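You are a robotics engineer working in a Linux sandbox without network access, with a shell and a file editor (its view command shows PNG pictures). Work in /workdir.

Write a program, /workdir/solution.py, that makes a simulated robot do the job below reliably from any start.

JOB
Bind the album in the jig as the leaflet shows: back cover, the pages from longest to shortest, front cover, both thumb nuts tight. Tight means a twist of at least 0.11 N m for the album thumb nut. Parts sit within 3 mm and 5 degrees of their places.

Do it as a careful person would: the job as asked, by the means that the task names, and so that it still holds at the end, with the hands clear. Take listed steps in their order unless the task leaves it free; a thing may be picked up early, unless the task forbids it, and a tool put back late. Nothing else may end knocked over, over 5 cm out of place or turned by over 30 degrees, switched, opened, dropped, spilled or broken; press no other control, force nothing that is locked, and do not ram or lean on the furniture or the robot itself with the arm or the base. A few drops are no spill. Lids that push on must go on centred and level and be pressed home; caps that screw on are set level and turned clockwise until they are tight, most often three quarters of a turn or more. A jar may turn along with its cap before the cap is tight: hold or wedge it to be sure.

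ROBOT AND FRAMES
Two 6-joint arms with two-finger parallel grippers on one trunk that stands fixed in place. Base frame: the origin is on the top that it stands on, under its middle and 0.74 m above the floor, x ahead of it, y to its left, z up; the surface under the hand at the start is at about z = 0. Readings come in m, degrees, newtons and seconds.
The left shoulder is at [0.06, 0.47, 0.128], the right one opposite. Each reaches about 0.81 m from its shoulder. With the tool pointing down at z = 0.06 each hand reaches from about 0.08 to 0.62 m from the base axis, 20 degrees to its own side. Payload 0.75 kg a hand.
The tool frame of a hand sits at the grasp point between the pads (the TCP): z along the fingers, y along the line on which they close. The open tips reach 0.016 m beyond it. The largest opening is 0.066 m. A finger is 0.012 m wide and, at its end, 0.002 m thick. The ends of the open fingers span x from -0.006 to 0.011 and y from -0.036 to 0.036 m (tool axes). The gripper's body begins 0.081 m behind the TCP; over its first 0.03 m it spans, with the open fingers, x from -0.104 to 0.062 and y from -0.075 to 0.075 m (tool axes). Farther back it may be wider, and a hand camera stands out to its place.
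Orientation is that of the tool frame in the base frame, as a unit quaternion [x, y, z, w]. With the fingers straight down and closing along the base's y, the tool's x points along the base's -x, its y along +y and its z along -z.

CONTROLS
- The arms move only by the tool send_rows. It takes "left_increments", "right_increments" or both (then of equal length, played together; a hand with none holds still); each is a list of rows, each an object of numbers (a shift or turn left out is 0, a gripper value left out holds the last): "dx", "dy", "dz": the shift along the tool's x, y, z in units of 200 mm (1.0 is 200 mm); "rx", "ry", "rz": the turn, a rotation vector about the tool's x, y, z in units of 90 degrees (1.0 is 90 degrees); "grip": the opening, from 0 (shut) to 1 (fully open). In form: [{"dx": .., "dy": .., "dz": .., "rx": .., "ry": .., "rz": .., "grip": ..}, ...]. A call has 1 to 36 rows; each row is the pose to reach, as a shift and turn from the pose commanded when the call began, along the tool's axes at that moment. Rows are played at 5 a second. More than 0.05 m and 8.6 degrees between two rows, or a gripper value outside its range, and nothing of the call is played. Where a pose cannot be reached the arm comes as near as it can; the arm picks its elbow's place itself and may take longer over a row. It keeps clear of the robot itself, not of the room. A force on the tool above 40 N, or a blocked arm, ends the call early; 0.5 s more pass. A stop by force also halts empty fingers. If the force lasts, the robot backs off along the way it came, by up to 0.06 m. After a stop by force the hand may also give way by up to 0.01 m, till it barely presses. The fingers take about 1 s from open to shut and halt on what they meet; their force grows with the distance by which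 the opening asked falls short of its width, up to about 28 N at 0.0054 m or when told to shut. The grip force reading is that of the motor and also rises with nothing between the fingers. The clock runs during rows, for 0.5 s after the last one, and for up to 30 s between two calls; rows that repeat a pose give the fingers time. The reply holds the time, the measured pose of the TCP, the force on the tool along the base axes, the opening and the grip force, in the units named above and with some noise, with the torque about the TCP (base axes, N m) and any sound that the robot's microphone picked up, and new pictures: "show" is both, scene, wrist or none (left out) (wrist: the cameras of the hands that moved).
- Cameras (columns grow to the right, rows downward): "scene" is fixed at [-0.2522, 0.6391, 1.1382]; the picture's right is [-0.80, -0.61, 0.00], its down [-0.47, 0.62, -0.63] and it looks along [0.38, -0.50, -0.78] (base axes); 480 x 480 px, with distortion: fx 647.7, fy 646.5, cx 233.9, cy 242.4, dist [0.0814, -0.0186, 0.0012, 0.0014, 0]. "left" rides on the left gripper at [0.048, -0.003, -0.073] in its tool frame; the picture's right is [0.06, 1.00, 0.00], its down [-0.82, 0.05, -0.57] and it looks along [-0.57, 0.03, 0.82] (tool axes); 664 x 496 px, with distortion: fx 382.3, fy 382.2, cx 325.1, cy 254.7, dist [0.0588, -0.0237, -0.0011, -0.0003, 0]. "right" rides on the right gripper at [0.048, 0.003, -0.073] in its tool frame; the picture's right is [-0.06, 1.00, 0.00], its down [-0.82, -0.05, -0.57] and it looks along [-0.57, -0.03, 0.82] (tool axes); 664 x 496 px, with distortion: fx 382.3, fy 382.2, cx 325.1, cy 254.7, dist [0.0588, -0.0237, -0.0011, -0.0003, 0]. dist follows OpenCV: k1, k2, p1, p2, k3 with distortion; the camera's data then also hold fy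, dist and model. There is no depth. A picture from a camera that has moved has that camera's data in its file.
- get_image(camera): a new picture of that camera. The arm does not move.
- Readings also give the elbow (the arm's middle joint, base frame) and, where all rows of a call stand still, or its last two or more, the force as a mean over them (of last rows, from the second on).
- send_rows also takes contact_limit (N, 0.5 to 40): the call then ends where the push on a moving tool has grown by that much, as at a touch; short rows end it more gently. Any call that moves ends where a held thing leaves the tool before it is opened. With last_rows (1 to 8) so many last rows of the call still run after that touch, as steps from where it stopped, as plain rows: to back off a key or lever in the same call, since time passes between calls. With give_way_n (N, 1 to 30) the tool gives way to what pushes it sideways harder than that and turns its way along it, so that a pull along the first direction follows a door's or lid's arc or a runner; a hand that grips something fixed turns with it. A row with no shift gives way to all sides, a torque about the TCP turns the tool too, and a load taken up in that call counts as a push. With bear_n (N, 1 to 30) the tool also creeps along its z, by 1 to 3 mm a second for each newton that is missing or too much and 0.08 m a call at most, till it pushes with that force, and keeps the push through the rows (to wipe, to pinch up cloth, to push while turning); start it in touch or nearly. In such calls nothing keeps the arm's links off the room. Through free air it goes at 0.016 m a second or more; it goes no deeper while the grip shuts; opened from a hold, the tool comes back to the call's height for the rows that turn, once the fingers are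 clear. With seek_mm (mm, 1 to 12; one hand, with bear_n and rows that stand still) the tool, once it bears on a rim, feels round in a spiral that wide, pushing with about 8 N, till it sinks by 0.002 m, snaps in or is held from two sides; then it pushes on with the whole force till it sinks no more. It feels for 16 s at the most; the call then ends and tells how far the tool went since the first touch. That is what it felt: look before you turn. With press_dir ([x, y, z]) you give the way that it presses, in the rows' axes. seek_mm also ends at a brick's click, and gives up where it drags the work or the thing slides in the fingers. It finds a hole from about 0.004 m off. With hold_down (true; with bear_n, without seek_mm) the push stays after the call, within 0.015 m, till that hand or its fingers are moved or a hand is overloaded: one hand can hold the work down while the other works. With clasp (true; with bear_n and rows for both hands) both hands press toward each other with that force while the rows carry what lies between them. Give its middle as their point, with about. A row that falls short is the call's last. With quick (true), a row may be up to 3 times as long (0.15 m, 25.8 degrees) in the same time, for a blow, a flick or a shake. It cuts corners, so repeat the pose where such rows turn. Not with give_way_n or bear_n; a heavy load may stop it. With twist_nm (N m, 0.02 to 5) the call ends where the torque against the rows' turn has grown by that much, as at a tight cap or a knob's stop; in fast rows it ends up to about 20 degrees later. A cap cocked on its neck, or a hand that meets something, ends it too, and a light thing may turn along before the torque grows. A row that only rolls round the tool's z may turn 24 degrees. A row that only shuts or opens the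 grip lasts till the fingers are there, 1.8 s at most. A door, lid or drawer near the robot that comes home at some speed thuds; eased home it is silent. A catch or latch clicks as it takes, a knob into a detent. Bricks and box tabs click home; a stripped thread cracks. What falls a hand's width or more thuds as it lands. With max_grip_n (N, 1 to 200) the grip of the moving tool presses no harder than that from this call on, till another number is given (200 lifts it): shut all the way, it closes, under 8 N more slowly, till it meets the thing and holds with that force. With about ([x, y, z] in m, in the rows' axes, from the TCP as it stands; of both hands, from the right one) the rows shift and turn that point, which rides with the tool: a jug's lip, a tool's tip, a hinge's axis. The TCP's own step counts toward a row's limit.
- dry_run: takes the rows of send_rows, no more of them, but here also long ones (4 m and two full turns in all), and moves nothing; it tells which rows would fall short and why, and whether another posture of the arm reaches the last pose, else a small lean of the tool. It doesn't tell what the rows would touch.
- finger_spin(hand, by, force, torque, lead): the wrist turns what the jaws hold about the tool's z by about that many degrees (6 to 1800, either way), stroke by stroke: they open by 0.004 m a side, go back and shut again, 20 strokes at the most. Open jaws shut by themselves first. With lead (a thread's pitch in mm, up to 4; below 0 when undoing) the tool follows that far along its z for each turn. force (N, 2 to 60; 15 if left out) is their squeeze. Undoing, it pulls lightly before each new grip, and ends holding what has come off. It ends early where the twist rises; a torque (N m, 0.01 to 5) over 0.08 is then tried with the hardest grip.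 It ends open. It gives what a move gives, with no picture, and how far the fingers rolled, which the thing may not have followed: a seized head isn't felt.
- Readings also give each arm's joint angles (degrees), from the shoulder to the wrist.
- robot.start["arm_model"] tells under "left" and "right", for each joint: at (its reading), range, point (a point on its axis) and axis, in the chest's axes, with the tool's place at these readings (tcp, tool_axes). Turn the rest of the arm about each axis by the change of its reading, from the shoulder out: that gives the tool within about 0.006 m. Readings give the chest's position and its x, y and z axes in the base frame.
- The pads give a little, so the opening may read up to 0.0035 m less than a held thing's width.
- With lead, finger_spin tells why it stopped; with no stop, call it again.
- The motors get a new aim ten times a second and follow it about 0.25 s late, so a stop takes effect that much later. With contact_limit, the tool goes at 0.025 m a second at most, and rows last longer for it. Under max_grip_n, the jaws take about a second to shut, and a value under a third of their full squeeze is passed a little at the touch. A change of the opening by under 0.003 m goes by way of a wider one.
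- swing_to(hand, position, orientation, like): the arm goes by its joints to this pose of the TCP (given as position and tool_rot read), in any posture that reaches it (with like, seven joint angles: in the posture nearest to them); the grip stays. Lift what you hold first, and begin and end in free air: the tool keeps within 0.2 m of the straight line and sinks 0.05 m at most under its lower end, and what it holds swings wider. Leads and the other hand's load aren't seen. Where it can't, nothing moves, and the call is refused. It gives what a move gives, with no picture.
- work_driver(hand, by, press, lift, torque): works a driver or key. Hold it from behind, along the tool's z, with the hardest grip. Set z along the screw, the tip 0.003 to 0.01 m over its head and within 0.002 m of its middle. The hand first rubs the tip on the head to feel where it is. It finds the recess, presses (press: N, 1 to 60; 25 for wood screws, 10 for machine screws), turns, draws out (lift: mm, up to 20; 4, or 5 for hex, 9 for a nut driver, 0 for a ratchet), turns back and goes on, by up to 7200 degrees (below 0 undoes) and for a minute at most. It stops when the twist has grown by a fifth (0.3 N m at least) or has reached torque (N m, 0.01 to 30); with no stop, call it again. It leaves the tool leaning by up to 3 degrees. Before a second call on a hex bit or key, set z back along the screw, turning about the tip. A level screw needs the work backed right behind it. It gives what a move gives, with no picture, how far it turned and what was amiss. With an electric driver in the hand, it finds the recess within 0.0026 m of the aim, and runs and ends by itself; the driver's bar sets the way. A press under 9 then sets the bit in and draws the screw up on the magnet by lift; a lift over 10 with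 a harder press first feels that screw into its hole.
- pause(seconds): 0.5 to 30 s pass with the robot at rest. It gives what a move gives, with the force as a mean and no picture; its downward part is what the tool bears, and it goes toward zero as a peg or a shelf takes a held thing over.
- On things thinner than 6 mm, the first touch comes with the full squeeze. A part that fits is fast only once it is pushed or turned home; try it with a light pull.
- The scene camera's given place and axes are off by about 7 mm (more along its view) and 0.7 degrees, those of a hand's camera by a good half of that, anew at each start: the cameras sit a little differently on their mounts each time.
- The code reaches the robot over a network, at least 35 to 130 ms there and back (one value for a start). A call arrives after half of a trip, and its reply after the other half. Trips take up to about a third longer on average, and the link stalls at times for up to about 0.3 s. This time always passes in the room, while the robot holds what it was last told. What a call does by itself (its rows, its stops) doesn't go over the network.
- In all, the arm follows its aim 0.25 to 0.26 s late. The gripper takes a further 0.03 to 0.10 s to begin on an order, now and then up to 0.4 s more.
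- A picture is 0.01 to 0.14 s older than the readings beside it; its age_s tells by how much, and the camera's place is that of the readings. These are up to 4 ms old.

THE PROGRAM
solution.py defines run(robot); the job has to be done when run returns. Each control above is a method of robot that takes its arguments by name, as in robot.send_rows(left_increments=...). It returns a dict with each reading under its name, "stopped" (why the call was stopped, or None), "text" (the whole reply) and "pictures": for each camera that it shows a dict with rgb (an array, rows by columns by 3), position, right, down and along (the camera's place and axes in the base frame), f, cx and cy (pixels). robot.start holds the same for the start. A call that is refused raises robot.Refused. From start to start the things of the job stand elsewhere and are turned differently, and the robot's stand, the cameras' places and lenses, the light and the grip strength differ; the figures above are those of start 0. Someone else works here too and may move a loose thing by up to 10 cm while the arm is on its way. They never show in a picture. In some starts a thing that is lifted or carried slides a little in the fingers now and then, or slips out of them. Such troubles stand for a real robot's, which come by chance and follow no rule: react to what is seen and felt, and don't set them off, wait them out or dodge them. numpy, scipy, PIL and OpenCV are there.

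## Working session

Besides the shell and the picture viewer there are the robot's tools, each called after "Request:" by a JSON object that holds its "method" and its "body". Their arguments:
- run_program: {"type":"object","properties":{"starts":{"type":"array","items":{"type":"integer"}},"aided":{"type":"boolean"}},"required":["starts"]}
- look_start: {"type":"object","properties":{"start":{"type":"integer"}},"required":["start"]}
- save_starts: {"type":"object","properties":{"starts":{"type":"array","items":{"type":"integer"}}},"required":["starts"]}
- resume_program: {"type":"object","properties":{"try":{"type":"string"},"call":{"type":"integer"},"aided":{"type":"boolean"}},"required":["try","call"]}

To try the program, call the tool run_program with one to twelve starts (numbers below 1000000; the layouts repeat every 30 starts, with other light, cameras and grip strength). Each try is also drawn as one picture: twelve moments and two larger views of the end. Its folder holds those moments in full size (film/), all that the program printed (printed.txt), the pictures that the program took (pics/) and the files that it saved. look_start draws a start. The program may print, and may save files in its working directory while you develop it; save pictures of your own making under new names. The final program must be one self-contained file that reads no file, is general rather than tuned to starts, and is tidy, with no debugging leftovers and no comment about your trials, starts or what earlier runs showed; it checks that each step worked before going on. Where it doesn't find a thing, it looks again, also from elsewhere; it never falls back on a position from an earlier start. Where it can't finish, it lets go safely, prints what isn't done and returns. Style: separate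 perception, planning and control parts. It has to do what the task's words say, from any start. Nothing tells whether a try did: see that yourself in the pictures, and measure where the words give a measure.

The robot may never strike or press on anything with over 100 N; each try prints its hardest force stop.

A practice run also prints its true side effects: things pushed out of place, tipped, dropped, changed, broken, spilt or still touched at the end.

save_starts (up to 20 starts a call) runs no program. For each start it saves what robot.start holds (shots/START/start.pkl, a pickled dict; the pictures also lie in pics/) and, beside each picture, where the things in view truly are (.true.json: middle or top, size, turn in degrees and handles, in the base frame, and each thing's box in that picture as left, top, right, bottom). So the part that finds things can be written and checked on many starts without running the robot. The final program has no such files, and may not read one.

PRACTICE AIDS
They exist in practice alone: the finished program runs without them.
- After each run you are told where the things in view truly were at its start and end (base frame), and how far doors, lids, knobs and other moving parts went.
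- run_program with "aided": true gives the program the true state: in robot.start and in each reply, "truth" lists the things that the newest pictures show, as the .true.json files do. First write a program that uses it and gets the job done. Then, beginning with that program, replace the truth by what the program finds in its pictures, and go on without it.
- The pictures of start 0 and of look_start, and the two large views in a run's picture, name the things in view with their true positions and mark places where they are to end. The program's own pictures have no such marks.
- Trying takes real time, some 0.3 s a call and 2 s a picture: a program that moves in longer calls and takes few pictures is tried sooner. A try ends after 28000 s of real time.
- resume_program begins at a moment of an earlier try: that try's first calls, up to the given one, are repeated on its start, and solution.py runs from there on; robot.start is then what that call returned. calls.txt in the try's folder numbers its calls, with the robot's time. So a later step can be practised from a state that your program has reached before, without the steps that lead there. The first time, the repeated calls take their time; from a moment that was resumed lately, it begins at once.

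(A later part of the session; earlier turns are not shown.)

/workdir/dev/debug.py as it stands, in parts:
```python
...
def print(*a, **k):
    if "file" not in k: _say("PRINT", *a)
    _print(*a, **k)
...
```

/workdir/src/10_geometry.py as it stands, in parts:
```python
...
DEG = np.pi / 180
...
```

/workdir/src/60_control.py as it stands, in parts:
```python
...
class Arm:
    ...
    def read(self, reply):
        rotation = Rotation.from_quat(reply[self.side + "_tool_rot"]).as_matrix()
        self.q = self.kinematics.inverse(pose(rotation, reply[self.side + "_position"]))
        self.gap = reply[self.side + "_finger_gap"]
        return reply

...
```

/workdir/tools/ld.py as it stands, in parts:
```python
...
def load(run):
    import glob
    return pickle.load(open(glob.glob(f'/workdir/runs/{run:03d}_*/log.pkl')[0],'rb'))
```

```bash
cd /workdir && cat tools/lib.py; cat tools/t3.py; sed -n 1,100p runs/012_start19/log.txt | cut -c1-200
```

```text
import os; os.environ['OMP_NUM_THREADS']=os.environ['OPENBLAS_NUM_THREADS']='1'
import glob,pickle,json,time
for _f in sorted(glob.glob('/workdir/src/*.py')): exec(compile(open(_f).read(),_f,'exec'))
np.set_printoptions(linewidth=200,suppress=True,precision=2)
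def reading(r,h): return pose(Rotation.from_quat(r[h+'_tool_rot']).as_matrix(),r[h+'_position'])
def campose(p): return pose(Rotation.from_matrix(np.array([p['right'],p['down'],p['along']]).T).as_matrix(),p['position'])
PAL=np.array([(110,110,110),(255,240,200),(110,60,30),(220,170,100),(140,50,180),(40,80,220),(30,160,60),(255,220,0),(255,120,0),(220,20,20),(0,0,0)],np.uint8)
def labimg(v): return PAL[v.labels]
def save(name,ims,cols,sc=1):
    h=max(i.shape[0] for i in ims);w=max(i.shape[1] for i in ims);o=np.zeros((h*((len(ims)+cols-1)//cols),w*cols,3),np.uint8)
    for k,i in enumerate(ims): o[k//cols*h:k//cols*h+i.shape[0],k%cols*w:k%cols*w+i.shape[1]]=i
    cv2.imwrite(name,cv2.resize(o,None,fx=sc,fy=sc,interpolation=cv2.INTER_AREA)[...,::-1])
def overlay(v,items,im=None):
    im=np.ascontiguousarray(v.rgb.astype(np.uint8)) if im is None else im
    for th,at,oth in items:
        P,px,n,m,sl=outline(v,th,at,oth)
        if not len(P): continue
        o,ok=find_edges(v,px,n,m,3);o/=sl
        for a,k,e in zip(px,ok,o): cv2.circle(im,tuple((a*16).round().astype(int)),20,(0,255,255) if k and abs(e)<1.5 else (255,0,255),-1,cv2.LINE_AA,4)
        if th.holes:
            for a in find_rims(v,th,at,oth,2)[1]: cv2.circle(im,tuple((a*16).round().astype(int)),14,(255,255,255),-1,cv2.LINE_AA,4)
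    return im
exec(open('/workdir/tools/lib.py').read())
import sys
run=sys.argv[1]; st=pickle.load(open(f'shots/{run.split("start")[1]}/start.pkl','rb'))
L=pickle.load(open(f'runs/{run}/log.pkl','rb'))
things=[make_sheet(*s) for s in SHEETS]+[make_jig(),make_nut('n1'),make_nut('n2')]
shots=[];models={}
for h in('left','right'):
    R=[x[1] for x in L if h in x[1]['pictures']]
    V=[View(r['pictures'][h]) for r in R]; W=np.median([v.white() for v in V],0)
    M=fit_fingers([(v,r[h+'_finger_gap']) for v,r in zip(V[:3],R)],inv(reading(R[0],h))@campose(R[0]['pictures'][h]))
    m=models[h]=ArmModel(Kinematics(st['arm_model'][h],np.array(st['chest position'])),M)
    for v,r in zip(V,R): v.sort_materials(W,inv(M),r[h+'_finger_gap']); shots.append((h,m,m.kinematics.inverse(reading(r,h)),v))
S=[];t=time.time()
sel=shots if len(shots)<20 else shots[::4]
for k,(h,m,q,v) in enumerate(sel):
    C=m.camera(q); msg=[]
    for th in things[:9]:
        floor=0 if th.name=='jig' else RAIL_TOP
        for sc,T in search(v,C,th,floor,1):
            best=None
            for fl in ((0,) if th.name=='jig' else (0,np.pi)):
                f=Fit(v,th,inv(C)@T@turn('z',fl),spread(10,20,6,6),reaches=(20,12,6,3,2))
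                f.marks=1 if th.name=='jig' else marks_shown(v,th,f.at)
                if best is None or f.marks>best.marks: best=f
            f=best; ok=f.share>0.8 and sc>0.48 and f.count>70 and f.marks>0.25 and f.doubt[0]<2*MM
            msg.append('%s %.2f %.2f %d %.2f%s'%(th.name[:4],sc,f.share,f.count,f.marks,'*' if ok else ''))
            if ok:
                if not th.landmark: th.landmark=Landmark(C@f.at,floor)
                at=f.at
                if th.name=='jig' and np.cos(heading_of(C@at)-heading_of(th.pose))<0: f=Fit(v,th,at@turn('z',np.pi),spread(10,20,6,6),reaches=(3,2))
                S.append(Sighting(m,q,th.landmark,f))
    print(k,h,' | '.join(msg))
print(time.time()-t); t=time.time(); calibrate(S,10); print(time.time()-t,np.array([s.misfit for s in S]))
for rep in range(2):
  S=[];ims=[];t=time.time()
  for h,m,q,v in shots:
    C=m.camera(q);items=[]
    for th in things:
        if th.landmark:
            oth=[(o,inv(C)@o.pose) for o in things if o is not th and o.landmark]
            f=Fit(v,th,inv(C)@th.pose,spread(3,2,1,2),oth)
            if f.share>0.6 and f.count>30: S.append(Sighting(m,q,th.landmark,f)); S[-1].name=th.name; S[-1].fit=f;S[-1].view=v;S[-1].th=th;S[-1].oth=oth
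            items.append((th,f.at,oth))
    if rep: ims.append(overlay(v,items))
  print('fits',time.time()-t);calibrate(S,4); print(np.percentile([s.misfit for s in S],[25,50,75,90,100]),[m.errors[0]/DEG for m in models.values()],[(s.name,s.model is models['left'],s.fit.count) for s in S if s.name=='jig'])
for h,m in models.items(): print(h,m.errors[:8]/DEG,m.errors[8:14]/MM,m.errors[14:]/DEG)
T={}
for f in glob.glob(f'shots/{run.split("start")[1]}/pics/*.true.json'):
    for x in json.load(open(f))['things']: T[x['name'],x['size'][0]]=x
for th in things:
    if th.landmark:
        x=min(T.values(),key=lambda x:np.hypot(*(th.pose[:2,3]-x['centre'][:2])))
        print(th.name,(th.pose[:2,3]-x['centre'][:2])/MM,round(heading_of(th.pose)/DEG,1),x['yaw'])
save('view/m.png',ims[:12] if len(ims)<20 else ims[::5],3,0.75)
for s in S: s.view.border=None
pickle.dump(S,open(f'view/S_{run}.pkl','wb')) if len(shots)<20 else 0
for s in S:
    if s.th.holes and s.fit.count>90 and s.fit.doubt[0]<0.5*MM:
        f=Fit(s.view,Thing('x',s.th.solids),s.fit.at,spread(3,2,1,2),s.oth,(3,2))
        for k,h in enumerate(s.th.holes):
            c=np.array(h)
            for it in range(3):
                t=Thing('h',[],[tuple(c)]);P,e,n,_=find_rims(s.view,t,f.at,[],2)
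                if len(P)<14: break
                R=s.view.rays(e)@f.at[:3,:3];o=inv(f.at)[:3,3];X=o+R*((c[2]-o[2])/R[:,2])[:,None]
                c[[0,1,3]]=least_squares(lambda x:np.hypot(X[:,0]-x[0],X[:,1]-x[1])-x[2],c[[0,1,3]],loss='cauchy',f_scale=2e-4).x
            else: s.__dict__.setdefault('hh',[]).append((k,(c-h)/MM))
for th in things[1:8]:
    for k in(0,1):
        a=np.array([x for s in S if s.th is th for kk,x in getattr(s,'hh',[]) if kk==k])
        if len(a): print(th.name,k,len(a),np.median(a,0),a.std(0))
for s in S:
    if s.misfit>4: print(s.name,'%.1f'%s.misfit,s.fit.count,'%.2f'%s.fit.share,unstep(inv(s.model.camera(s.q)@s.fit.at)@s.landmark.pose)/spread(1,1,1,1),s.fit.doubt/spread(1,1,1,1))
B=sorted(S,key=lambda s:-s.misfit)[:12:2]
save('view/m.png',[overlay(s.view,[(s.th,s.fit.at,s.oth)]) for s in B],3,0.8)
[  5.0 c1 p0]   move l to [280. 470. 200. 180.   0.] err [-2.9   1.1  -2.6   1.26 -0.34  0.11] F [4.8, -1.5, 1.9]
[  7.6 c2 p0]   move r to [ 190. -360.  230.  180.    5.] err [-0.8   1.1  -2.8   0.11 -0.76  0.01] F [3.5, 1.5, 2.6]
[ 11.6 c5 p1]   move r to [ 180. -170.  230.  180.    5.] err [ 5.1  -1.5  -2.4   0.34 -0.76  0.13] F [-1.9, -5.1, -3.6]
[ 17.5 c8 p2]   move r to [ 280. -100.  190.  -90.    5.] err [ 0.1   1.    0.    0.65  0.51 -0.05] F [-5.4, -7.4, -3.9]
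[ 25.5 c11 p3]   move r to [ 270. -160.  160.  120.   10.] err [ 3.2  -2.6  -3.6  -0.09 -0.69  0.38] F [3.7, 5.5, 0.3]
[ 33.2 c14 p4]   move r to [ 300. -330.  150. -150.   15.] err [ 0.9   0.1   2.3   0.47 -0.58  0.51] F [1.0, 2.3, 0.4]
[ 37.7 c17 p5]   move r to [ 280. -470.  200.  180.    0.] err [ 1.2  -0.9   0.6  -0.69 -0.57 -0.34] F [4.9, 1.2, 2.9]
[ 41.4 c18 p5]   move l to [190. 360. 230. 180.   5.] err [-3.1   0.7  -1.1   0.7  -0.19 -0.2 ] F [-1.1, 2.6, -3.8]
[ 45.5 c21 p6]   move l to [180. 170. 230. 180.   5.] err [-0.5  -2.4   4.5   1.02 -1.1   0.27] F [-2.6, 5.9, -4.2]
[ 51.3 c24 p7]   move l to [280. 100. 190.  90.   5.] err [-0.1  -0.6  -2.2  -0.23 -0.06 -0.25] F [-5.0, 7.3, -2.9]
[ 59.4 c27 p8]   move l to [ 270.  160.  160. -120.   10.] err [-0.7   2.7  -0.    0.2   0.03 -0.37] F [4.7, -5.8, 0.1]
[ 67.0 c30 p9]   move l to [300. 330. 150. 150.  15.] err [ 0.8  -1.8   1.4   0.61 -0.77 -0.03] F [4.8, -3.3, 0.9]
[ 68.1 c32 p10] first sight 24 [2.02 0.81 4.53 2.92 1.3  1.68 1.5  1.37 4.81 4.05 1.47 6.48 1.09 1.92 0.58 0.76 1.   0.64 0.7  3.09 1.31 1.19 1.05 0.95]
[ 68.1 c32 p10]     jig (array([287.8 , -79.18,  -0.02,  89.93,   0.01]), 2)
[ 68.1 c32 p10]     back cover (array([312.86,  97.15,  16.03,  -6.31,   0.02]), 4)
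[ 68.1 c32 p10]     purple page (array([ 328.12, -396.5 ,   16.02,   -3.82,    0.02]), 3)
[ 68.1 c32 p10]     blue page (array([ 338.22, -244.39,   16.  ,   -3.74,    0.02]), 3)
[ 68.1 c32 p10]     green page (array([338.13, 324.45,  16.  ,  -6.39,   0.01]), 3)
[ 68.1 c32 p10]     yellow page (array([ 322.66, -472.9 ,   16.  ,   -3.97,    0.  ]), 1)
[ 68.1 c32 p10]     orange page (array([ 333.04, -320.6 ,   16.  ,   -3.9 ,    0.01]), 3)
[ 68.1 c32 p10]     red page (array([321.14, 172.94,  15.97,  -6.41,   0.01]), 3)
[ 68.1 c32 p10]     front cover (array([329.68, 248.64,  15.99,  -6.41,   0.  ]), 2)
[ 68.1 c32 p10]     first thumb nut None
[ 68.1 c32 p10]     second thumb nut None
[ 68.1 c32 p10]   find first thumb nut pic 1 [ 219.92 -265.95  -18.4    -1.25   10.25]
[ 68.1 c32 p10]   find second thumb nut pic 1 False
[ 68.1 c32 p10]   find second thumb nut pic 2 [ 223.07 -292.69  -37.48   13.56    3.32]
[ 68.1 c32 p10] cal left [ 1.03  0.69 -0.58 -3.44 -0.67 -3.72  0.01  0.1 ] [-0.03 -0.74  0.93  0.32 -0.11 -0.48] [-0.26 -0.04  0.04] mount [ 49.37  -1.81 -69.39] white [  0.02  -0.01 176.  ]
[ 68.1 c32 p10] cal right [ 0.05  0.59 -0.33 -0.22 -0.35  1.98 -0.24 -0.36] [ 0.03  0.74  0.89 -1.    0.62 -0.22] [0.38 0.09 0.02] mount [ 43.68   5.99 -66.51] white [ -0.    -0.01 151.67]
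[ 68.1 c32 p10] PICK back cover left [312.86  97.15  16.03  -6.31   0.02] grip [ 20.17   0.   -12.31   0.   -10.     0.  ] cost 0.7 lean 0
[103.3 c33 p10]   move l to [292.81  99.37  98.34 173.69  10.  ] err [ 0.11  1.81  0.25 -0.09 -0.38  0.03] F [-4.0, 6.6, 0.2]
[104.3 c35 p11]     fit jig 1.00 74/71 d [-1.04  0.12 -1.29  0.39  0.45 -0.16] sd [0.24 0.62 0.77 0.54 0.41 0.33]
[104.3 c35 p11]     fit back cover 1.00 165/164 d [-0.74  0.15  0.37  0.07 -0.34  0.07] sd [0.29 0.04 0.21 0.25 0.14 0.06]
[104.3 c35 p11]     fit red page 1.00 96/96 d [-0.21  0.48 -1.28 -0.08 -0.18  0.09] sd [0.21 0.28 0.48 0.4  0.48 0.33]
[104.3 c35 p11]     fit front cover 1.00 27/27 d [-0.    0.47  0.1  -0.01 -0.01  0.12] sd [4.   1.68 1.83 0.99 0.96 1.07]
[104.3 c35 p11]   noticed [('jig', array([287.93, -79.64,  -0.05,  89.92,   0.02]))] misfits [2.94 2.25 1.94 0.83]
[106.3 c36 p11]   move l to [292.87  99.36  48.38 173.67  10.  ] err [-3.01  2.74 -3.99 -0.44  0.37 -0.14] F [0.7, -0.2, 3.0]
[107.3 c38 p12]     fit back cover 0.95 225/236 d [-0.22  0.05  0.72  0.28 -0.1   0.06] sd [0.12 0.03 0.09 0.17 0.07 0.05]
[107.3 c38 p12]     fit red page 0.93 80/84 d [-0.52 -0.05 -0.41  0.12 -0.01  0.19] sd [0.39 0.41 0.5  0.43 0.42 0.24]
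[107.3 c38 p12]   noticed [] misfits [2.1  1.65]
[108.7 c39 p12]   move l to [292.86  99.36  44.12 173.67  10.  ] err [-1.48  1.28 -2.11 -0.16  0.15  0.45] F [-4.0, 4.4, 0.7]
[109.6 c40 p12]   move l to [292.86  99.36  42.01 173.67  10.  ] err [-0.14 -1.02  0.69  0.13  0.   -0.15] F [-4.5, 6.7, 0.7]
[110.6 c41 p12]   move l to [292.86  99.36  42.7  173.67  10.  ] err [ 0.56 -0.67 -0.06  0.01 -0.22 -0.02] F [0.5, -3.1, 0.1]
[111.5 c42 p12]   move l to [292.86  99.36  42.65 173.67  10.  ] err [ 0.12  0.08 -0.13 -0.2   0.03  0.1 ] F [-0.8, -0.8, -1.7]
[112.9 c43 p12]   move l to [292.86  99.36  35.47 173.67  10.  ] err [ 1.7  -2.89  3.11  0.48 -0.23  0.09] F [-0.4, -0.8, 3.1]
[114.0 c44 p12]   move l to [292.86  99.36  33.5  173.67  10.  ] err [ 0.36 -0.19 -0.09  0.26 -0.3  -0.18] F [1.4, -2.0, 2.0]
[115.2 c45 p12]   move l to [292.86  99.36  28.41 173.67  10.  ] err [-0.41  1.15 -0.49 -0.37  0.22 -0.  ] F [-0.4, 1.4, 2.4]
[115.2 c45 p12]   lowered, left -0.5
[116.8 c46 p12]   opening l 0 -> 0.0551 33.1
[118.2 c47 p12]   move l to [292.53 100.61  47.72 173.79   9.79] err [-1.82  0.67 -1.45 -0.03  0.37  0.19] F [0.2, -0.5, -4.8]
[119.2 c49 p13]     fit back cover 0.85 185/215 d [ 0.18 -0.3   0.5   0.36 -0.23 -0.42] sd [0.12 0.03 0.09 0.2  0.06 0.04]
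[119.2 c49 p13]   held True [ 20.82   0.12 -11.42  -0.03  -9.5   -0.48]
[120.9 c50 p13]   move l to [291.13 100.6   92.5  173.61   9.43] err [ 0.5   1.26 -3.28 -0.18 -0.27 -0.58] F [0.0, 1.0, -4.9]
[125.5 c51 p13]   move l to [236.17 -15.52  96.41  90.4    9.52] err [ 3.14  0.2   2.14 -0.53 -0.01  0.28] F [-4.4, 8.9, -1.5]
[126.5 c53 p14]     fit back cover 0.80 174/217 d [ 0.16  0.05 -0.04 -0.27  0.04  0.03] sd [0.09 0.03 0.09 0.17 0.05 0.04]
[126.5 c53 p14]   held True [ 20.99   0.02 -11.44  -0.3   -9.54  -0.43]
[126.5 c53 p14]     fit jig 0.97 86/90 d [-0.05  0.02 -0.68  0.56  0.14  0.13] sd [0.14 0.28 0.41 0.47 0.15 0.1 ]
[126.5 c53 p14]     fit purple page 0.91 74/81 d [-0.56 -0.66  0.3  -0.49  0.21 -0.4 ] sd [0.51 1.73 0.56 0.32 0.22 0.63]
[126.5 c53 p14]     fit blue page 1.00 29/29 d [-0.71 -0.21  0.1  -0.4   0.18  0.23] sd [1.33 2.57 1.29 0.34 0.79 1.76]
[126.5 c53 p14]     fit yellow page 1.00 48/53 d [ 0.28 -1.83  0.13 -0.08 -0.02  0.3 ] sd [0.49 2.18 0.56 0.4  0.27 0.81]
[126.5 c53 p14]     fit orange page 0.92 57/62 d [-0.21 -1.07 -0.12 -0.42 -0.03  0.09] sd [0.49 1.43 0.56 0.28 0.23 0.55]
[126.5 c53 p14]   noticed [('jig', array([288.72, -79.53,  -0.07,  90.  ,   0.02]))] misfits [1.82 1.45 1.52 0.85 1.17]
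[128.4 c54 p14]   move l to [288.75 -58.53  60.44  90.42   9.56] err [ 0.05 -0.45 -0.18 -0.19  0.47  0.49] F [-6.0, 11.3, -1.8]
[129.6 c55 p14]   move l to [288.75 -58.53  46.44  90.42   9.56] err [ 0.26  0.78 -0.02 -0.09  0.06  0.23] F [0.5, -3.9, 1.6]
[130.5 c56 p14]   move l to [288.75 -58.53  46.42  90.42   9.56] err [-0.02  1.3  -0.33  0.06  0.22  0.14] F [-0.8, 1.4, -0.5]
[131.5 c57 p14]   move l to [288.75 -58.53  46.1   90.42   9.56] err [ 0.46  0.29  0.41 -0.03  0.13  0.05] F [-5.7, 11.1, -2.3]
[132.4 c58 p14]   move l to [288.75 -58.53  46.5   90.42   9.56] err [ 0.46  0.29  0.   -0.05  0.13 -0.11] F [0.2, -0.1, 0.0]
[133.4 c59 p14]   move l to [288.75 -58.53  46.51  90.42   9.56] err [ 0.26  0.49 -0.9  -0.04  0.14 -0.01] F [4.1, -6.3, 0.8]
[134.3 c60 p14]   move l to [288.75 -58.53  45.61  90.42   9.56] err [ 0.49 -0.02 -2.29 -0.13 -0.11 -0.14] F [5.4, -7.9, 0.0]
[135.3 c61 p14]   move l to [288.75 -58.53  46.44  90.42   9.56] err [-0.51  2.11 -2.15  0.13  0.46 -0.02] F [-2.5, 5.3, -3.2]
[136.2 c62 p14]   move l to [288.75 -58.53  44.29  90.42   9.56] err [ 0.74 -1.03  4.13 -0.2  -0.19  0.06] F [-4.7, 10.0, -2.0]
[137.3 c64 p15]     fit back cover 0.79 171/218 d [-0.1  -0.05 -0.06  0.03 -0.04  0.02] sd [0.11 0.03 0.08 0.17 0.05 0.03]
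[137.3 c64 p15]   held True [ 20.89   0.09 -11.52  -0.27  -9.51  -0.42]
[138.4 c65 p15]   move l to [288.82 -58.63  44.52  90.41   9.52] err [ 1.04 -1.84  2.72 -0.33 -0.31 -0.1 ] F [1.6, -1.9, 2.2]
[139.3 c66 p15]   move l to [288.82 -58.63  47.24  90.41   9.52] err [-0.5   2.02 -5.95  0.11  0.58 -0.02] F [4.3, -7.5, 0.1]
[140.3 c67 p15]   move l to [288.82 -58.63  44.52  90.41   9.52] err [-0.51  0.92 -0.55  0.14  0.27  0.45] F [-1.3, 2.3, -1.8]
[141.2 c68 p15]   move l to [288.82 -58.63  43.97  90.41   9.52] err [ 0.07  0.3   0.34 -0.07  0.1  -0.02] F [-1.8, 4.9, -2.4]
[142.6 c69 p15]   move l to [288.82 -58.63  39.16  90.41   9.52] err [ 0.57  0.4   0.02 -0.05 -0.23 -0.04] F [1.4, -3.6, 1.2]
[143.7 c70 p15]   move l to [288.82 -58.63  34.02  90.41   9.52] err [ 0.37  1.22  3.86  0.03 -0.15 -0.04] F [-2.2, 4.1, 1.3]
[144.7 c71 p15]   move l to [288.82 -58.63  34.02  90.41   9.52] err [-0.15  0.1   0.49 -0.12  0.17  0.07] F [-6.3, 12.3, 1.4]
[144.7 c71 p15]   lowered, left 0.5
[145.7 c73 p16]     fit back cover 0.75 164/217 d [-0.03  0.03  0.15  0.06 -0.21  0.05] sd [0.09 0.03 0.09 0.17 0.05 0.04]
[145.7 c73 p16]   held True [ 20.81   0.09 -11.45  -0.2   -9.3   -0.37]
[146.8 c74 p16]   move l to [288.81 -58.71  33.37  90.36   9.31] err [-0.04  0.19  1.03 -0.1   0.05  0.01] F [-5.5, 11.1, 2.7]
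[147.8 c75 p16]   move l to [288.81 -58.71  33.37  90.36   9.31] err [ 0.05  0.12  0.29  0.06  0.05 -0.01] F [-5.3, 10.6, 2.6]
[147.8 c75 p16]   lowered, left 0.3
[148.9 c76 p16]   opening l 66 -> 0.0661 0.1
[151.5 c77 p16]   move l to [289.81 -59.83 120.    90.32   9.59] err [ 1.22  1.17 -4.64 -0.02  0.68 -0.46] F [0.3, 1.5, -3.7]
[152.5 c79 p17] PRINT back cover 0.8987341772151899 [-0.73  0.28  0.87  0.17 -0.58 -0.07]
[152.5 c79 p17]   find first thumb nut pic 17 False
[152.5 c79 p17]     fit jig 0.82 173/210 d [ 1.36 -0.    0.55 -0.13 -0.92 -0.14] sd [0.3  0.12 0.28 0.26 0.14 0.07]
[152.5 c79 p17]     fit purple page 1.00 85/85 d [-0.96 -0.09 -0.85 -0.09 -0.03 -0.02] sd [0.22 1.18 0.45 0.32 0.24 0.54]
[152.5 c79 p17]     fit blue page 0.94 99/107 d [-0.58  3.78  1.52  0.07 -0.56  0.91] sd [0.19 0.89 0.56 0.33 0.3  0.45]
[152.5 c79 p17]     fit yellow page 0.98 65/66 d [-1.09  1.1  -0.5   0.12  0.04  0.01] sd [0.26 1.6  0.52 0.32 0.26 0.6 ]
[152.5 c79 p17]     fit orange page 1.00 70/70 d [-0.97  0.77 -0.41 -0.28  0.03 -0.16] sd [0.36 1.21 0.6  0.29 0.27 0.48]
[152.5 c79 p17]     fit first thumb nut 0.00 0/26 d [ 0.  0.  0. -0.  0. -0.] sd [4. 4. 4. 3. 3. 3.]
[152.5 c79 p17]     fit second thumb nut 0.00 0/21 d [ 0.  0.  0.  0. -0.  0.] sd [4. 4. 4. 3. 3. 3.]
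[152.5 c79 p17]     fit first thumb nut 0.92 35/38 d [ -7.11 -20.55 -10.4    1.42  -0.18   9.14] sd [1.83 4.24 2.41 1.43 1.47 3.97]
[152.5 c79 p17]   noticed [('jig', array([288.47, -79.58,  -0.07,  90.01,   0.02]))] misfits [4.63 1.22 4.92 0.8  1.3 ]
[158.1 c80 p17]   move l to [280. 470. 200. 180.   0.] err [-3.53 -0.99 -0.92  1.28 -0.56  0.33] F [3.2, -0.4, 0.5]
```

```bash
cd /workdir && cat > tools/t7.py <<'E'
exec(open('/workdir/tools/lib.py').read())
import sys
D=pickle.load(open(f'runs/{sys.argv[1]}/dbg.pkl','rb'))
lo,hi=float(sys.argv[2]),float(sys.argv[3])
for side,t,a0,q0,goal,a,q in D['moves']:
    if lo<t<hi: print(side[0],'%.0f'%t,' | '.join('%5.2f %5.2f %5.2f'%((a[j]-a0[j])/DEG,(q[j]-q0[j])/DEG,(a[j]-q[j])/DEG) if abs(a[j]-a0[j])<9*DEG else '%5.0f       %5.2f'%((a[j]-a0[j])/DEG,(a[j]-q[j])/DEG) for j in range(6)))
E
echo "daim dq aim-q per joint"; python3 tools/t7.py 012_start19 100 150; echo; python3 tools/t7.py 012_start19 505 535;  echo; python3 tools/t7.py 012_start19 165 215
```

```text
daim dq aim-q per joint
l 103    31        0.21 |    18        0.86 |   -14       -1.03 | -5.80 -6.60  0.14 |   -24        0.18 |    63        0.07
l 106  0.03  0.20  0.06 |  4.38  4.43  0.85 |  5.56  4.76 -0.25 | -0.53 -0.52  0.07 | -8.06 -8.26  0.47 |  1.55  1.96 -0.30
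l 109 -0.37 -0.08 -0.26 |  0.30  0.32  0.80 | -0.80 -0.01 -1.03 | -0.06 -0.06  0.13 | -0.63 -0.75  0.50 | -0.46 -0.57 -0.25
l 110 -0.08 -0.03 -0.30 |  0.18  0.19  0.79 | -0.27 -0.44 -0.86 | -0.04  0.05  0.04 | -0.34 -0.09  0.25 |  0.68  0.51 -0.07
l 111 -0.05  0.01 -0.36 | -0.51  0.01  0.27 |  0.58  0.03 -0.31 | -0.08 -0.31  0.27 |  0.13 -0.04  0.42 | -0.38  0.07 -0.52
l 112 -0.06 -0.03 -0.39 | -0.08  0.03  0.16 |  0.10 -0.05 -0.16 |  0.28  0.14  0.41 | -0.03  0.32  0.07 | -0.21 -0.24 -0.49
l 113 -0.03 -0.09 -0.32 |  0.97  0.54  0.59 |  0.63  0.04  0.43 | -0.27  0.07  0.07 | -1.53 -1.30 -0.15 |  0.61 -0.03  0.15
l 114  0.27  0.08 -0.13 |  0.24  0.11  0.72 |  0.72  0.99  0.16 | -0.18 -0.38  0.27 | -0.40 -0.91  0.36 |  0.39  0.73 -0.19
l 115 -0.01 -0.02 -0.12 |  0.64  0.72  0.64 |  0.04 -0.01  0.21 |  0.15  0.10  0.32 | -0.36  0.11 -0.10 | -0.38 -0.17 -0.41
l 118 -0.00  0.04 -0.11 | -3.10 -1.93 -0.49 | -1.85 -1.07 -0.69 |  0.42  0.77 -0.07 |  3.24  3.17  0.14 | -0.71 -1.02 -0.15
l 121  0.00  0.02 -0.13 | -3.65 -3.56 -0.58 | -3.87 -3.30 -0.94 |  0.72  0.29  0.33 |  7.42  6.79  0.45 | -1.39 -0.51 -0.99
l 126  7.08  6.93  0.02 |    14        0.55 |   -21       -0.61 |    13        0.81 |  4.87  5.21  0.12 |   -82       -0.69
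l 128 -3.52 -3.11 -0.40 |    15        0.11 |   -19        0.24 |  0.32  0.41  0.73 |  4.11  4.83 -0.63 | -2.97 -3.16 -0.52
l 130 -0.15 -0.17 -0.38 |  0.25  0.11  0.25 |  2.54  2.53  0.24 |  0.06  0.37  0.41 | -2.33 -2.96  0.00 |  0.01 -0.21 -0.29
l 130  0.02 -0.02 -0.34 |  0.14  0.05  0.34 | -0.70 -0.05 -0.40 |  0.00  0.07  0.34 |  0.18  0.22 -0.03 |  0.50  0.05  0.16
l 132  0.25  0.02 -0.10 |  0.11  0.16  0.29 | -0.17 -0.36 -0.21 |  0.00 -0.05  0.39 | -0.24  0.08 -0.36 |  0.17  0.13  0.19
l 132  0.03  0.00 -0.08 | -0.49 -0.01 -0.19 |  0.58  0.02  0.35 | -0.00 -0.01  0.40 | -0.13 -0.02 -0.47 |  0.04  0.17  0.07
l 133  0.02  0.01 -0.07 | -0.07 -0.01 -0.25 |  0.14  0.19  0.29 | -0.00  0.01  0.39 |  0.00 -0.17 -0.30 | -0.38 -0.10 -0.21
l 134  0.01 -0.01 -0.05 | -0.01  0.05 -0.30 |  0.03  0.39 -0.07 |  0.00  0.04  0.36 | -0.13 -0.69  0.27 | -0.04  0.07 -0.32
l 135  0.02 -0.00 -0.03 | -0.10 -0.12 -0.27 | -0.85 -0.03 -0.89 | -0.00 -0.01  0.37 |  0.68  0.77  0.18 | -0.10 -0.10 -0.32
l 136  0.02  0.04 -0.04 |  0.57  0.02  0.27 | -0.21 -0.77 -0.33 |  0.01 -0.05  0.43 | -0.53  0.02 -0.37 | -0.03  0.02 -0.37
l 138 -0.02  0.03 -0.08 |  0.15  0.18  0.21 |  0.97 -0.07  0.79 |  0.01 -0.05  0.50 | -0.21 -0.23 -0.40 | -0.07  0.18 -0.62
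l 139 -0.24 -0.04 -0.29 | -0.60  0.11 -0.50 |  0.29  0.86  0.22 | -0.01  0.05  0.44 |  0.54  0.03  0.11 | -0.22 -0.20 -0.64
l 140 -0.01 -0.01 -0.29 | -0.14 -0.12 -0.53 | -0.75 -0.27 -0.27 |  0.01  0.16  0.29 | -0.21  0.12 -0.23 | -0.06 -0.51 -0.19
l 141 -0.00  0.02 -0.31 |  0.01 -0.02 -0.50 |  0.02 -0.01 -0.24 | -0.01 -0.12  0.40 | -0.33 -0.22 -0.34 |  0.74  0.53  0.02
l 143 -0.02 -0.11 -0.22 |  0.78  0.07  0.21 |  0.96  0.91 -0.19 |  0.03  0.21  0.22 | -0.78 -1.26  0.13 | -0.38 -0.23 -0.13
l 144  0.30 -0.03  0.11 |  0.52 -0.04  0.76 |  0.02  0.31 -0.49 | -0.14  0.06  0.02 | -0.32 -0.16 -0.02 |  0.03 -0.08 -0.02
l 145  0.12  0.20  0.04 |  0.56  0.57  0.75 | -0.64 -0.45 -0.68 | -0.12 -0.33  0.23 | -0.15  0.08 -0.25 |  0.35  0.21  0.13
l 147 -0.25 -0.01 -0.18 |  0.13  0.02  0.77 | -0.01 -0.01 -0.51 |  0.20  0.00  0.39 |  0.03 -0.00 -0.41 | -0.35 -0.01 -0.20
l 148 -0.04 -0.06 -0.16 |  0.11  0.13  0.75 |  0.00 -0.10 -0.41 |  0.04  0.17  0.27 |  0.00  0.04 -0.45 | -0.09 -0.11 -0.18

l 505  0.00 -0.09  0.08 | -4.19 -4.38 -0.23 | -3.96 -3.75 -0.85 |  0.41  0.48 -0.02 |  8.00  8.09  0.33 | -0.74 -0.89 -0.30
l 509    16       -0.04 |    31        0.53 |   -49       -0.72 |  6.74  6.19  0.54 |    18       -0.04 |   -69       -0.54
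l 512 -3.59 -3.46 -0.14 |  3.30  3.04  0.81 | -4.57 -4.27 -1.05 |  0.60  0.55  0.48 |  1.28  1.11  0.19 | -3.42 -3.57 -0.34
l 513  0.32 -0.02  0.21 |  0.69  0.78  0.72 |  2.94  2.25 -0.35 |  0.02  0.25  0.25 | -2.45 -2.85  0.58 |  0.03 -0.14 -0.17
l 514  0.13  0.32  0.02 | -0.53  0.04  0.16 | -0.95 -0.28 -1.02 | -0.13 -0.24  0.36 |  0.38  0.64  0.32 |  0.43  0.48 -0.23
l 516 -0.39 -0.02 -0.35 | -0.13  0.01  0.02 | -0.35 -0.30 -1.08 |  0.19  0.17  0.38 |  0.02  0.11  0.24 | -0.53 -0.02 -0.74
l 516 -0.17 -0.16 -0.36 | -0.08  0.09 -0.15 |  0.65 -0.22 -0.21 | -0.05  0.08  0.25 | -0.45 -0.35  0.13 | -0.31 -0.51 -0.54
l 518 -0.01 -0.02 -0.35 | -0.18  0.01 -0.34 |  0.32  0.09  0.02 | -0.14 -0.06  0.17 |  0.16  0.06  0.23 |  0.50 -0.18  0.14
l 518  0.01 -0.02 -0.31 | -0.17 -0.06 -0.45 |  0.31  0.37 -0.04 |  0.01 -0.13  0.30 | -0.16 -0.30  0.37 |  0.37  0.61 -0.10
l 519  0.03 -0.01 -0.27 | -0.17 -0.07 -0.55 | -0.70  0.08 -0.83 |  0.19 -0.05  0.55 |  0.46  0.50  0.33 | -0.46  0.03 -0.59
l 520  0.25  0.02 -0.04 | -0.10  0.01 -0.66 | -0.38 -0.56 -0.64 | -0.06  0.09  0.39 | -0.01  0.17  0.16 | -0.25 -0.28 -0.57
l 523  0.02 -0.02 -0.00 | -0.10  0.00 -0.80 |  0.63 -0.06  0.21 |  0.01  0.09  0.30 | -0.18  0.30 -0.43 |  0.01 -0.34 -0.24
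l 524  0.04  0.07 -0.03 | -0.11 -0.01 -0.90 |  0.21  0.01  0.41 | -0.00  0.00  0.30 | -0.22 -0.63 -0.02 |  0.64  0.19  0.21
l 524 -0.03 -0.04 -0.02 | -0.11 -0.01 -1.01 |  0.17  0.35  0.24 | -0.00 -0.06  0.36 |  0.40  0.15  0.23 |  0.15  0.44 -0.08
l 525  0.01  0.01 -0.02 | -0.03 -0.10 -0.94 |  0.07  0.16  0.15 |  0.00  0.01  0.36 | -0.24 -0.05  0.04 | -0.54 -0.16 -0.47
l 526  0.00 -0.00 -0.02 |  0.49  0.00 -0.45 | -0.52 -0.04 -0.33 | -0.00  0.01  0.35 | -0.07  0.05 -0.08 | -0.15 -0.16 -0.46
l 527  0.00 -0.02  0.00 |  0.05  0.03 -0.43 | -0.09 -0.08 -0.33 | -0.00  0.04  0.31 | -0.09  0.16 -0.32 |  0.01 -0.01 -0.43
l 528  0.02  0.01  0.01 |  0.02 -0.03 -0.38 | -0.02 -0.25 -0.10 | -0.00 -0.03  0.35 | -0.21 -0.44 -0.09 |  0.03  0.01 -0.41
l 529  0.01  0.01  0.01 |  0.09 -0.00 -0.29 |  0.84  0.37  0.37 |  0.00 -0.01  0.36 |  0.00 -0.11  0.02 |  0.01 -0.17 -0.23
l 530 -0.01  0.02 -0.02 |  0.27  0.04 -0.05 |  0.61  0.51  0.47 |  0.01 -0.01  0.38 | -0.65 -0.57 -0.06 |  0.40  0.45 -0.28
l 531 -0.03  0.00 -0.05 |  0.30 -0.03  0.27 |  0.28  0.30  0.44 |  0.00 -0.03  0.41 | -0.32 -0.37 -0.01 | -0.53 -0.19 -0.62
l 532 -0.03 -0.01 -0.07 |  0.35  0.16  0.47 |  0.05  0.43  0.06 |  0.00  0.03  0.38 | -0.05 -0.22  0.17 | -0.14 -0.06 -0.69
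l 533 -0.02  0.01 -0.10 |  0.35  0.08  0.74 |  0.05 -0.07  0.18 |  0.01 -0.08  0.47 | -0.40 -0.22 -0.02 | -0.11  0.02 -0.81
l 534 -0.03 -0.01 -0.13 |  0.27  0.05  0.96 |  0.12 -0.08  0.38 |  0.00  0.01  0.46 | -0.19  0.04 -0.25 | -0.12 -0.33 -0.60

r 166 -0.57 -0.33 -0.46 |  0.89  0.85  0.67 |  0.64  0.35  0.32 |  0.15  0.41 -0.02 | -1.28 -0.94 -0.06 | -0.24 -0.03 -0.57
r 167 -0.08 -0.35 -0.18 | -0.61 -0.03  0.09 |  0.17  0.43  0.07 | -0.35 -0.08 -0.29 | -0.04 -0.61  0.51 | -0.21 -0.65 -0.13
r 168  0.51 -0.02  0.35 |  0.51 -0.02  0.62 | -0.53  0.02 -0.49 | -0.19 -0.00 -0.48 |  0.05 -0.00  0.56 |  0.72 -0.02  0.61
r 169  0.29  0.55  0.09 |  0.13  0.17  0.57 | -0.15 -0.05 -0.58 | -0.01 -0.42 -0.07 | -0.05 -0.03  0.54 |  0.46  0.82  0.25
r 170 -0.47 -0.04 -0.35 |  0.99  1.01  0.55 |  1.05  0.15  0.31 |  0.34  0.21  0.06 | -1.92 -1.44  0.07 | -0.68 -0.18 -0.24
r 171 -0.22 -0.16 -0.41 |  0.97  0.85  0.67 |  0.82  1.09  0.05 |  0.05  0.11 -0.00 | -1.42 -1.72  0.37 | -0.22 -0.24 -0.21
r 174  0.00 -0.24 -0.13 | -4.03 -3.32 -0.11 | -2.07 -1.48 -0.59 | -0.12 -0.14 -0.03 |  4.26  4.58  0.05 |  0.31 -0.10  0.28
r 177 -0.00  0.02 -0.14 | -5.17 -5.01 -0.28 | -4.39 -4.41 -0.52 | -0.06 -0.03 -0.05 |    10        0.07 |  0.10  0.24  0.15
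r 184    51       -0.00 |    36        0.16 |   -49       -1.02 | -1.05 -2.16  1.06 |    13        0.60 |   137       -0.23
r 187 -4.60 -4.36 -0.24 |  3.26  3.01  0.37 | -5.37 -5.05 -1.26 | -1.43 -1.18  0.81 |  7.39  7.25  0.70 | -4.54 -4.16 -0.60
r 189  0.01  0.04 -0.28 |  1.01  1.15  0.23 |  2.37  1.15 -0.04 | -0.01 -0.25  1.06 | -2.63 -2.24  0.31 | -0.21 -0.04 -0.78
r 190 -0.04 -0.03 -0.28 | -0.49  0.08 -0.34 |  0.13 -0.05  0.14 | -0.01 -0.02  1.07 |  0.26  0.33  0.24 | -0.17 -0.03 -0.91
r 191 -0.01 -0.01 -0.29 | -0.14 -0.01 -0.47 |  0.21  0.04  0.31 | -0.00 -0.00  1.07 | -0.26 -0.03  0.01 | -0.12 -0.00 -1.03
r 192 -0.00  0.01 -0.29 | -0.12  0.02 -0.62 |  0.18  0.05  0.43 | -0.00 -0.02  1.08 | -0.15 -0.08 -0.06 |  0.00 -0.31 -0.72
r 192 -0.01 -0.00 -0.30 | -0.12 -0.04 -0.70 |  0.17  0.08  0.52 | -0.00 -0.00  1.08 | -0.13 -0.05 -0.15 |  0.50  0.00 -0.22
r 194 -0.01 -0.01 -0.31 | -0.07 -0.01 -0.76 |  0.09  0.04  0.57 | -0.00 -0.00  1.09 | -0.10 -0.03 -0.22 |  0.18 -0.00 -0.04
r 194 -0.00 -0.05 -0.26 | -0.06  0.07 -0.89 |  0.07  0.24  0.41 | -0.00  0.26  0.83 | -0.09 -0.26 -0.06 |  0.19  0.06  0.09
r 195  0.26 -0.05  0.05 | -0.25 -0.13 -1.01 | -0.87 -0.15 -0.32 |  0.00  0.00  0.83 |  0.60  0.65 -0.11 |  0.11  0.25 -0.06
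r 198  0.06 -0.00  0.07 | -0.05  0.00 -1.09 |  0.03 -0.11 -0.07 | -0.01 -0.12  1.05 | -0.53 -0.70 -0.05 | -0.43 -0.12 -0.43
r 198  0.06  0.02  0.11 | -0.07 -0.05 -1.12 |  0.52  0.20  0.25 |  0.00  0.14  0.91 |  0.32 -0.07  0.34 | -0.08 -0.01 -0.50
r 200  0.05  0.03  0.13 |  0.01  0.05 -1.16 | -0.02  0.21  0.02 | -0.00  0.13  0.78 |  0.17  0.18  0.33 | -0.06 -0.00 -0.56
r 200  0.02 -0.01  0.16 |  0.04 -0.04 -1.07 | -0.50 -0.34 -0.14 | -0.00 -0.06  0.84 | -0.32  0.16 -0.16 | -0.05 -0.01 -0.60
r 201  0.02  0.04  0.15 | -0.03 -0.03 -1.08 |  0.45  0.36 -0.06 |  0.00 -0.14  0.98 | -0.03 -0.41  0.23 | -0.06  0.09 -0.75
r 202 -0.01  0.00  0.14 |  0.54 -0.01 -0.54 | -0.57 -0.01 -0.62 | -0.00  0.00  0.98 |  0.20  0.02  0.41 | -0.14 -0.00 -0.89
r 203 -0.01  0.02  0.10 |  0.09  0.04 -0.49 | -0.16 -0.16 -0.62 |  0.00  0.00  0.98 |  0.02  0.11  0.32 | -0.14  0.02 -1.04
r 204 -0.03 -0.05  0.12 |  0.02 -0.09 -0.38 | -0.05 -0.03 -0.64 |  0.00  0.24  0.74 |  0.06  0.15  0.23 | -0.02 -0.36 -0.70
r 205  0.02  0.04  0.10 |  0.39  0.27 -0.26 |  0.99 -0.05  0.39 | -0.01 -0.06  0.79 | -0.98 -0.44 -0.31 |  0.56  0.07 -0.21
r 206 -0.02 -0.03  0.11 |  0.19  0.00 -0.08 |  0.58  0.89  0.08 | -0.00  0.10  0.69 | -0.51 -0.93  0.10 |  0.17 -0.02 -0.02
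r 207  0.01  0.07  0.06 |  0.46  0.25  0.14 |  0.10  0.15  0.04 | -0.01 -0.10  0.78 | -0.30 -0.35  0.15 |  0.22  0.35 -0.16
r 208 -0.26 -0.04 -0.17 |  0.22  0.09  0.27 | -0.45  0.13 -0.54 |  0.00  0.07  0.72 |  0.13  0.00  0.28 | -0.37  0.03 -0.56
r 211  0.78  0.68 -0.07 |  3.64  3.54  0.36 | -4.44 -4.20 -0.79 | -1.51 -1.47  0.68 |  5.07  4.87  0.50 |  0.85  0.39 -0.09
r 212 -0.36  0.01 -0.44 |  0.56  0.84  0.09 |  0.92 -0.06  0.19 |  0.21  0.11  0.77 | -1.27 -0.82  0.05 |  0.15  0.12 -0.06
r 213 -0.17 -0.04 -0.57 |  0.19  0.02  0.26 |  0.97  1.19 -0.03 | -0.01 -0.04  0.81 | -1.05 -1.31  0.32 |  0.10  0.22 -0.18
```

```bash
cd /workdir && for r in 007 008 009 010 011; do echo "== $r"; ls runs/${r}_start19; wc -l runs/${r}_start19/calls.txt; awk '/^def run/,0' runs/${r}_start19/solution.py | head -50; done; ls tools
```

```text
== 007
calls.txt
film
film.png
log.pkl
out.txt
pics
printed.txt
solution.py
53 runs/007_start19/calls.txt
def run(robot):
    np.set_printoptions(linewidth=200,suppress=True,precision=2,floatmode='fixed',sign=' ')
    f=open('out.txt','w'); t0=time.time()
    a=Arm(robot,'right')
    T=hand_pose((0.15,-0.1,0.12),0)
    a.go(T)
    for g in (1,0.85,0.6,0.35,0.1,1):
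        a.go(T,grip=g,hold=5,show='wrist')
    print('time',time.time()-t0,file=f); t0=time.time()
    for p in [(0.28,-0.05,0.1),(0.28,-0.05,0.07),(0.281,-0.049,0.06),(0.28,-0.05,0.05),(0.3,0.03,0.1),(0.3,0.04,0.07),(0.298,0.039,0.07),(0.298,0.039,0.045),(0.2,-0.25,0.1),(0.2,-0.25,0.05)]:
        T=hand_pose(p,0.5)
        print(p,file=f)
        for i in range(4):
            raw=a.go(T); print('  ',a.err(T),raw/DEG,a.last['right_ft_force'],file=f)
        if p[2]==0.05:
            for i in range(3):
                a.last=robot.pause(seconds=2); print('  pause',a.err(T),file=f)
    print('time',time.time()-t0,a.last['t'],file=f)
    pickle.dump(a.log,open('log.pkl','wb'))
== 008
calls.txt
film
film.png
log.pkl
out.txt
pics
printed.txt
solution.py
38 runs/008_start19/calls.txt
def run(robot):
    np.set_printoptions(linewidth=200,suppress=True,precision=2,floatmode='fixed',sign=' ')
    f=open('out.txt','w'); t0=time.time()
    b=Arm(robot,'left'); b.go(hand_pose((0.3,0.4,0.2),0))
    a=Arm(robot,'right')
    a.go(hand_pose((0.28,-0.1,0.15),0.5))
    print('time',time.time()-t0,file=f); t0=time.time()
    for p in [(0.28,-0.05,0.1),(0.28,-0.05,0.07),(0.281,-0.049,0.06),(0.28,-0.05,0.05),(0.3,0.03,0.1),(0.3,0.04,0.07),(0.298,0.039,0.07),(0.298,0.039,0.045),(0.2,-0.25,0.1),(0.2,-0.25,0.05)]:
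        T=hand_pose(p,0.5)
        print(p,file=f)
        for i in range(3):
            raw=a.go(T); print('  ',a.err(T),raw/DEG,a.last['right_ft_force'],file=f)
        if p[2]==0.05:
            for i in range(3):
                a.last=robot.pause(seconds=2); print('  pause',a.err(T),file=f)
    print('time',time.time()-t0,a.last['t'],file=f)
    pickle.dump(a.log,open('log.pkl','wb'))
== 009
calls.txt
film
film.png
log.pkl
pics
printed.txt
solution.py
52 runs/009_start19/calls.txt
def run(robot):
    b=Arm(robot,'left'); b.go(hand_pose((0.3,0.4,0.2),0))
    a=Arm(robot,'right')
    a.go(hand_pose((0.29,0.0,0.1),0.5),'go')
    for t in (0.5,0.5,1,2,4,8): a.pause(t,'p')
    q0=a.c.copy(); s=np.array([1,1,-1,1,1,1.])*DEG
    for d in (2,0,):
        a.play([q0+s*d],'step')
        for t in (0.5,0.5,1,2,4): a.pause(t,'p')
    for d in (0.2,0.4,0.6,0.8,1.0,1.2,1.4,1.2,1.0,0.8,0.6,0.4,0.2,0,-0.2,-0.4):
        a.play([q0+s*d],'ramp')
    for d in (1,0,0.3,0.1):
        a.play([q0+s*(d+x) for x in (1,1,-.8,-.8,.6,.6,-.45,-.45,.3,.3,-.15,-.15,0)],'dither'); a.pause(2,'p')
    for d in (1,0,0.3,0.1):
        a.play([q0+s*(d+x) for x in (1.2,-1.2,1.0,-1.0,.8,-.8,.6,-.6,.4,-.4,.2,-.2,0)],'fastdither'); a.pause(2,'p')
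    pickle.dump(a.log,open('log.pkl','wb'))
== 010
calls.txt
film
film.png
log.pkl
pics
printed.txt
solution.py
131 runs/010_start19/calls.txt
def run(robot):
    b=Arm(robot,'left'); b.go(hand_pose((0.3,0.4,0.2),0))
    a=Arm(robot,'right')
    for p in ((0.29,0.0,0.13),(0.28,-0.12,0.13)):
        a.go(hand_pose(p,0.5),'go')
        for i in range(12):
            a.go(shift(z=-0.004)@a.k.forward(a.c),'down')
        for j,d in ((0,0.05),(4,0.08),(3,0.08)):
            for s in [1]*12+[-1]*12:
                a.play([a.c+np.eye(6)[j]*d*s*DEG],f'j{j}')
            if p[1]<0: break
        for i in range(4): a.play([a.c],'same')
    pickle.dump(a.log,open('log.pkl','wb'))
== 011
calls.txt
dbg.pkl
film
film.png
log.txt
pics
printed.txt
solution.py
3 runs/011_start19/calls.txt
def run(robot):
    Binder(robot).bind()


# ---- development logger (not part of the final program) ----
import pickle as _pk, time as _time, traceback as _tb
np.set_printoptions(linewidth=200, suppress=True, precision=2)
_log = open("log.txt", "w", buffering=1); _D = {"pics": 0, "t": 0, "calls": 0, "moves": [], "shots": []}
_U = spread(1, 1, 1, 1)
def _say(*a): print("[%5.1f c%d p%d]" % (_D["t"], _D["calls"], _D["pics"]), *a, file=_log)
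def _p(t): return np.r_[t[:3, 3] / MM, heading_of(t) / DEG, lean_of(t) / DEG]
_print = print
def print(*a, **k):
    if "file" not in k: _say("PRINT", *a)
    _print(*a, **k)
def _wrap(cls, name, after=None, before=None):
    if not hasattr(cls, name): return
    old = getattr(cls, name)
    def new(self, *a, **k):
        b = before(self, *a, **k) if before else None
        r = old(self, *a, **k)
        if after: after(self, r, b, *a, **k)
        return r
    setattr(cls, name, new)
class _Robot:
    def __init__(s, r): s._r = r; s.start = r.start; s.Refused = r.Refused
    def __getattr__(s, n):
        f = getattr(s._r, n)
        def g(**k):
            r = f(**k); _D["calls"] += 1; _D["t"] = r.get("t", _D["t"]); _D["last"] = r
            if r["pictures"]: _D["pics"] += 1
            if r["stopped"] or n != "send_rows" and n != "get_image": _say(n, {a: b for a, b in k.items() if "incr" not in a}, "STOPPED" if r["stopped"] else "", r["stopped"])
            ex = [l for l in r["text"].split("\n") if not l.startswith(("t:", "left_", "right_", "chest", "truth")) and "joints allow" not in l and l.strip()]
            if ex and n != "get_image": _say("   TEXT", ex)
            if r.get("truth"): _D["truth"] = r["truth"]
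            return r
        return g
def _mv(s, r, b, tool, *a, **k):
    goal = s.model.readings_for(tool); _D["moves"].append((s.side, _D["t"], b[0], b[1], goal, s.aim.copy(), s.q.copy()))
    e = s.tool() ; _say("  move", s.side[0], "to", _p(tool), "err", np.r_[(e - tool)[:3, 3] / MM, unstep(inv(tool) @ e)[3:] / DEG], "F", _D["last"][s.side + "_ft_force"])
_wrap(Arm, "move", _mv, lambda s, *a, **k: (s.aim.copy(), s.q.copy()))
_wrap(Arm, "set_opening", lambda s, r, b, g: _say("  opening", s.side[0], round(g / MM), "->", s.gap, _D["last"][s.side + "_grip_force"]))
_wrap(Arm, "lower", lambda s, r, b, *a, **k: _say("  lowered, left", round(r / MM, 1)))
_fits = []
_wrap(Fit, "__init__", lambda s, r, b, view, thing, expected, doubt, others=(), *a, **k: _fits.append((s, view, thing, list(others), expected)))
_PAL = np.array([(110,110,110),(255,240,200),(110,60,30),(220,170,100),(140,50,180),(40,80,220),(30,160,60),(255,220,0),(255,120,0),(220,20,20),(0,0,0)], np.uint8)
def _draw(view):
    im = np.ascontiguousarray(view.rgb.astype(np.uint8))
    last = {}
    for e in _fits:
base.py
cal1.py
cal2.py
cal3.py
col.py
db.py
ex1.py
ex2.py
ex3.py
ex4.py
fing.py
geo.py
jig1.py
kin.py
ld.py
lib.py
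mont.py
summ.py
t1.py
t2.py
t3.py
t4.py
t5.py
t6.py
t7.py
tau.py
vis0.py
```

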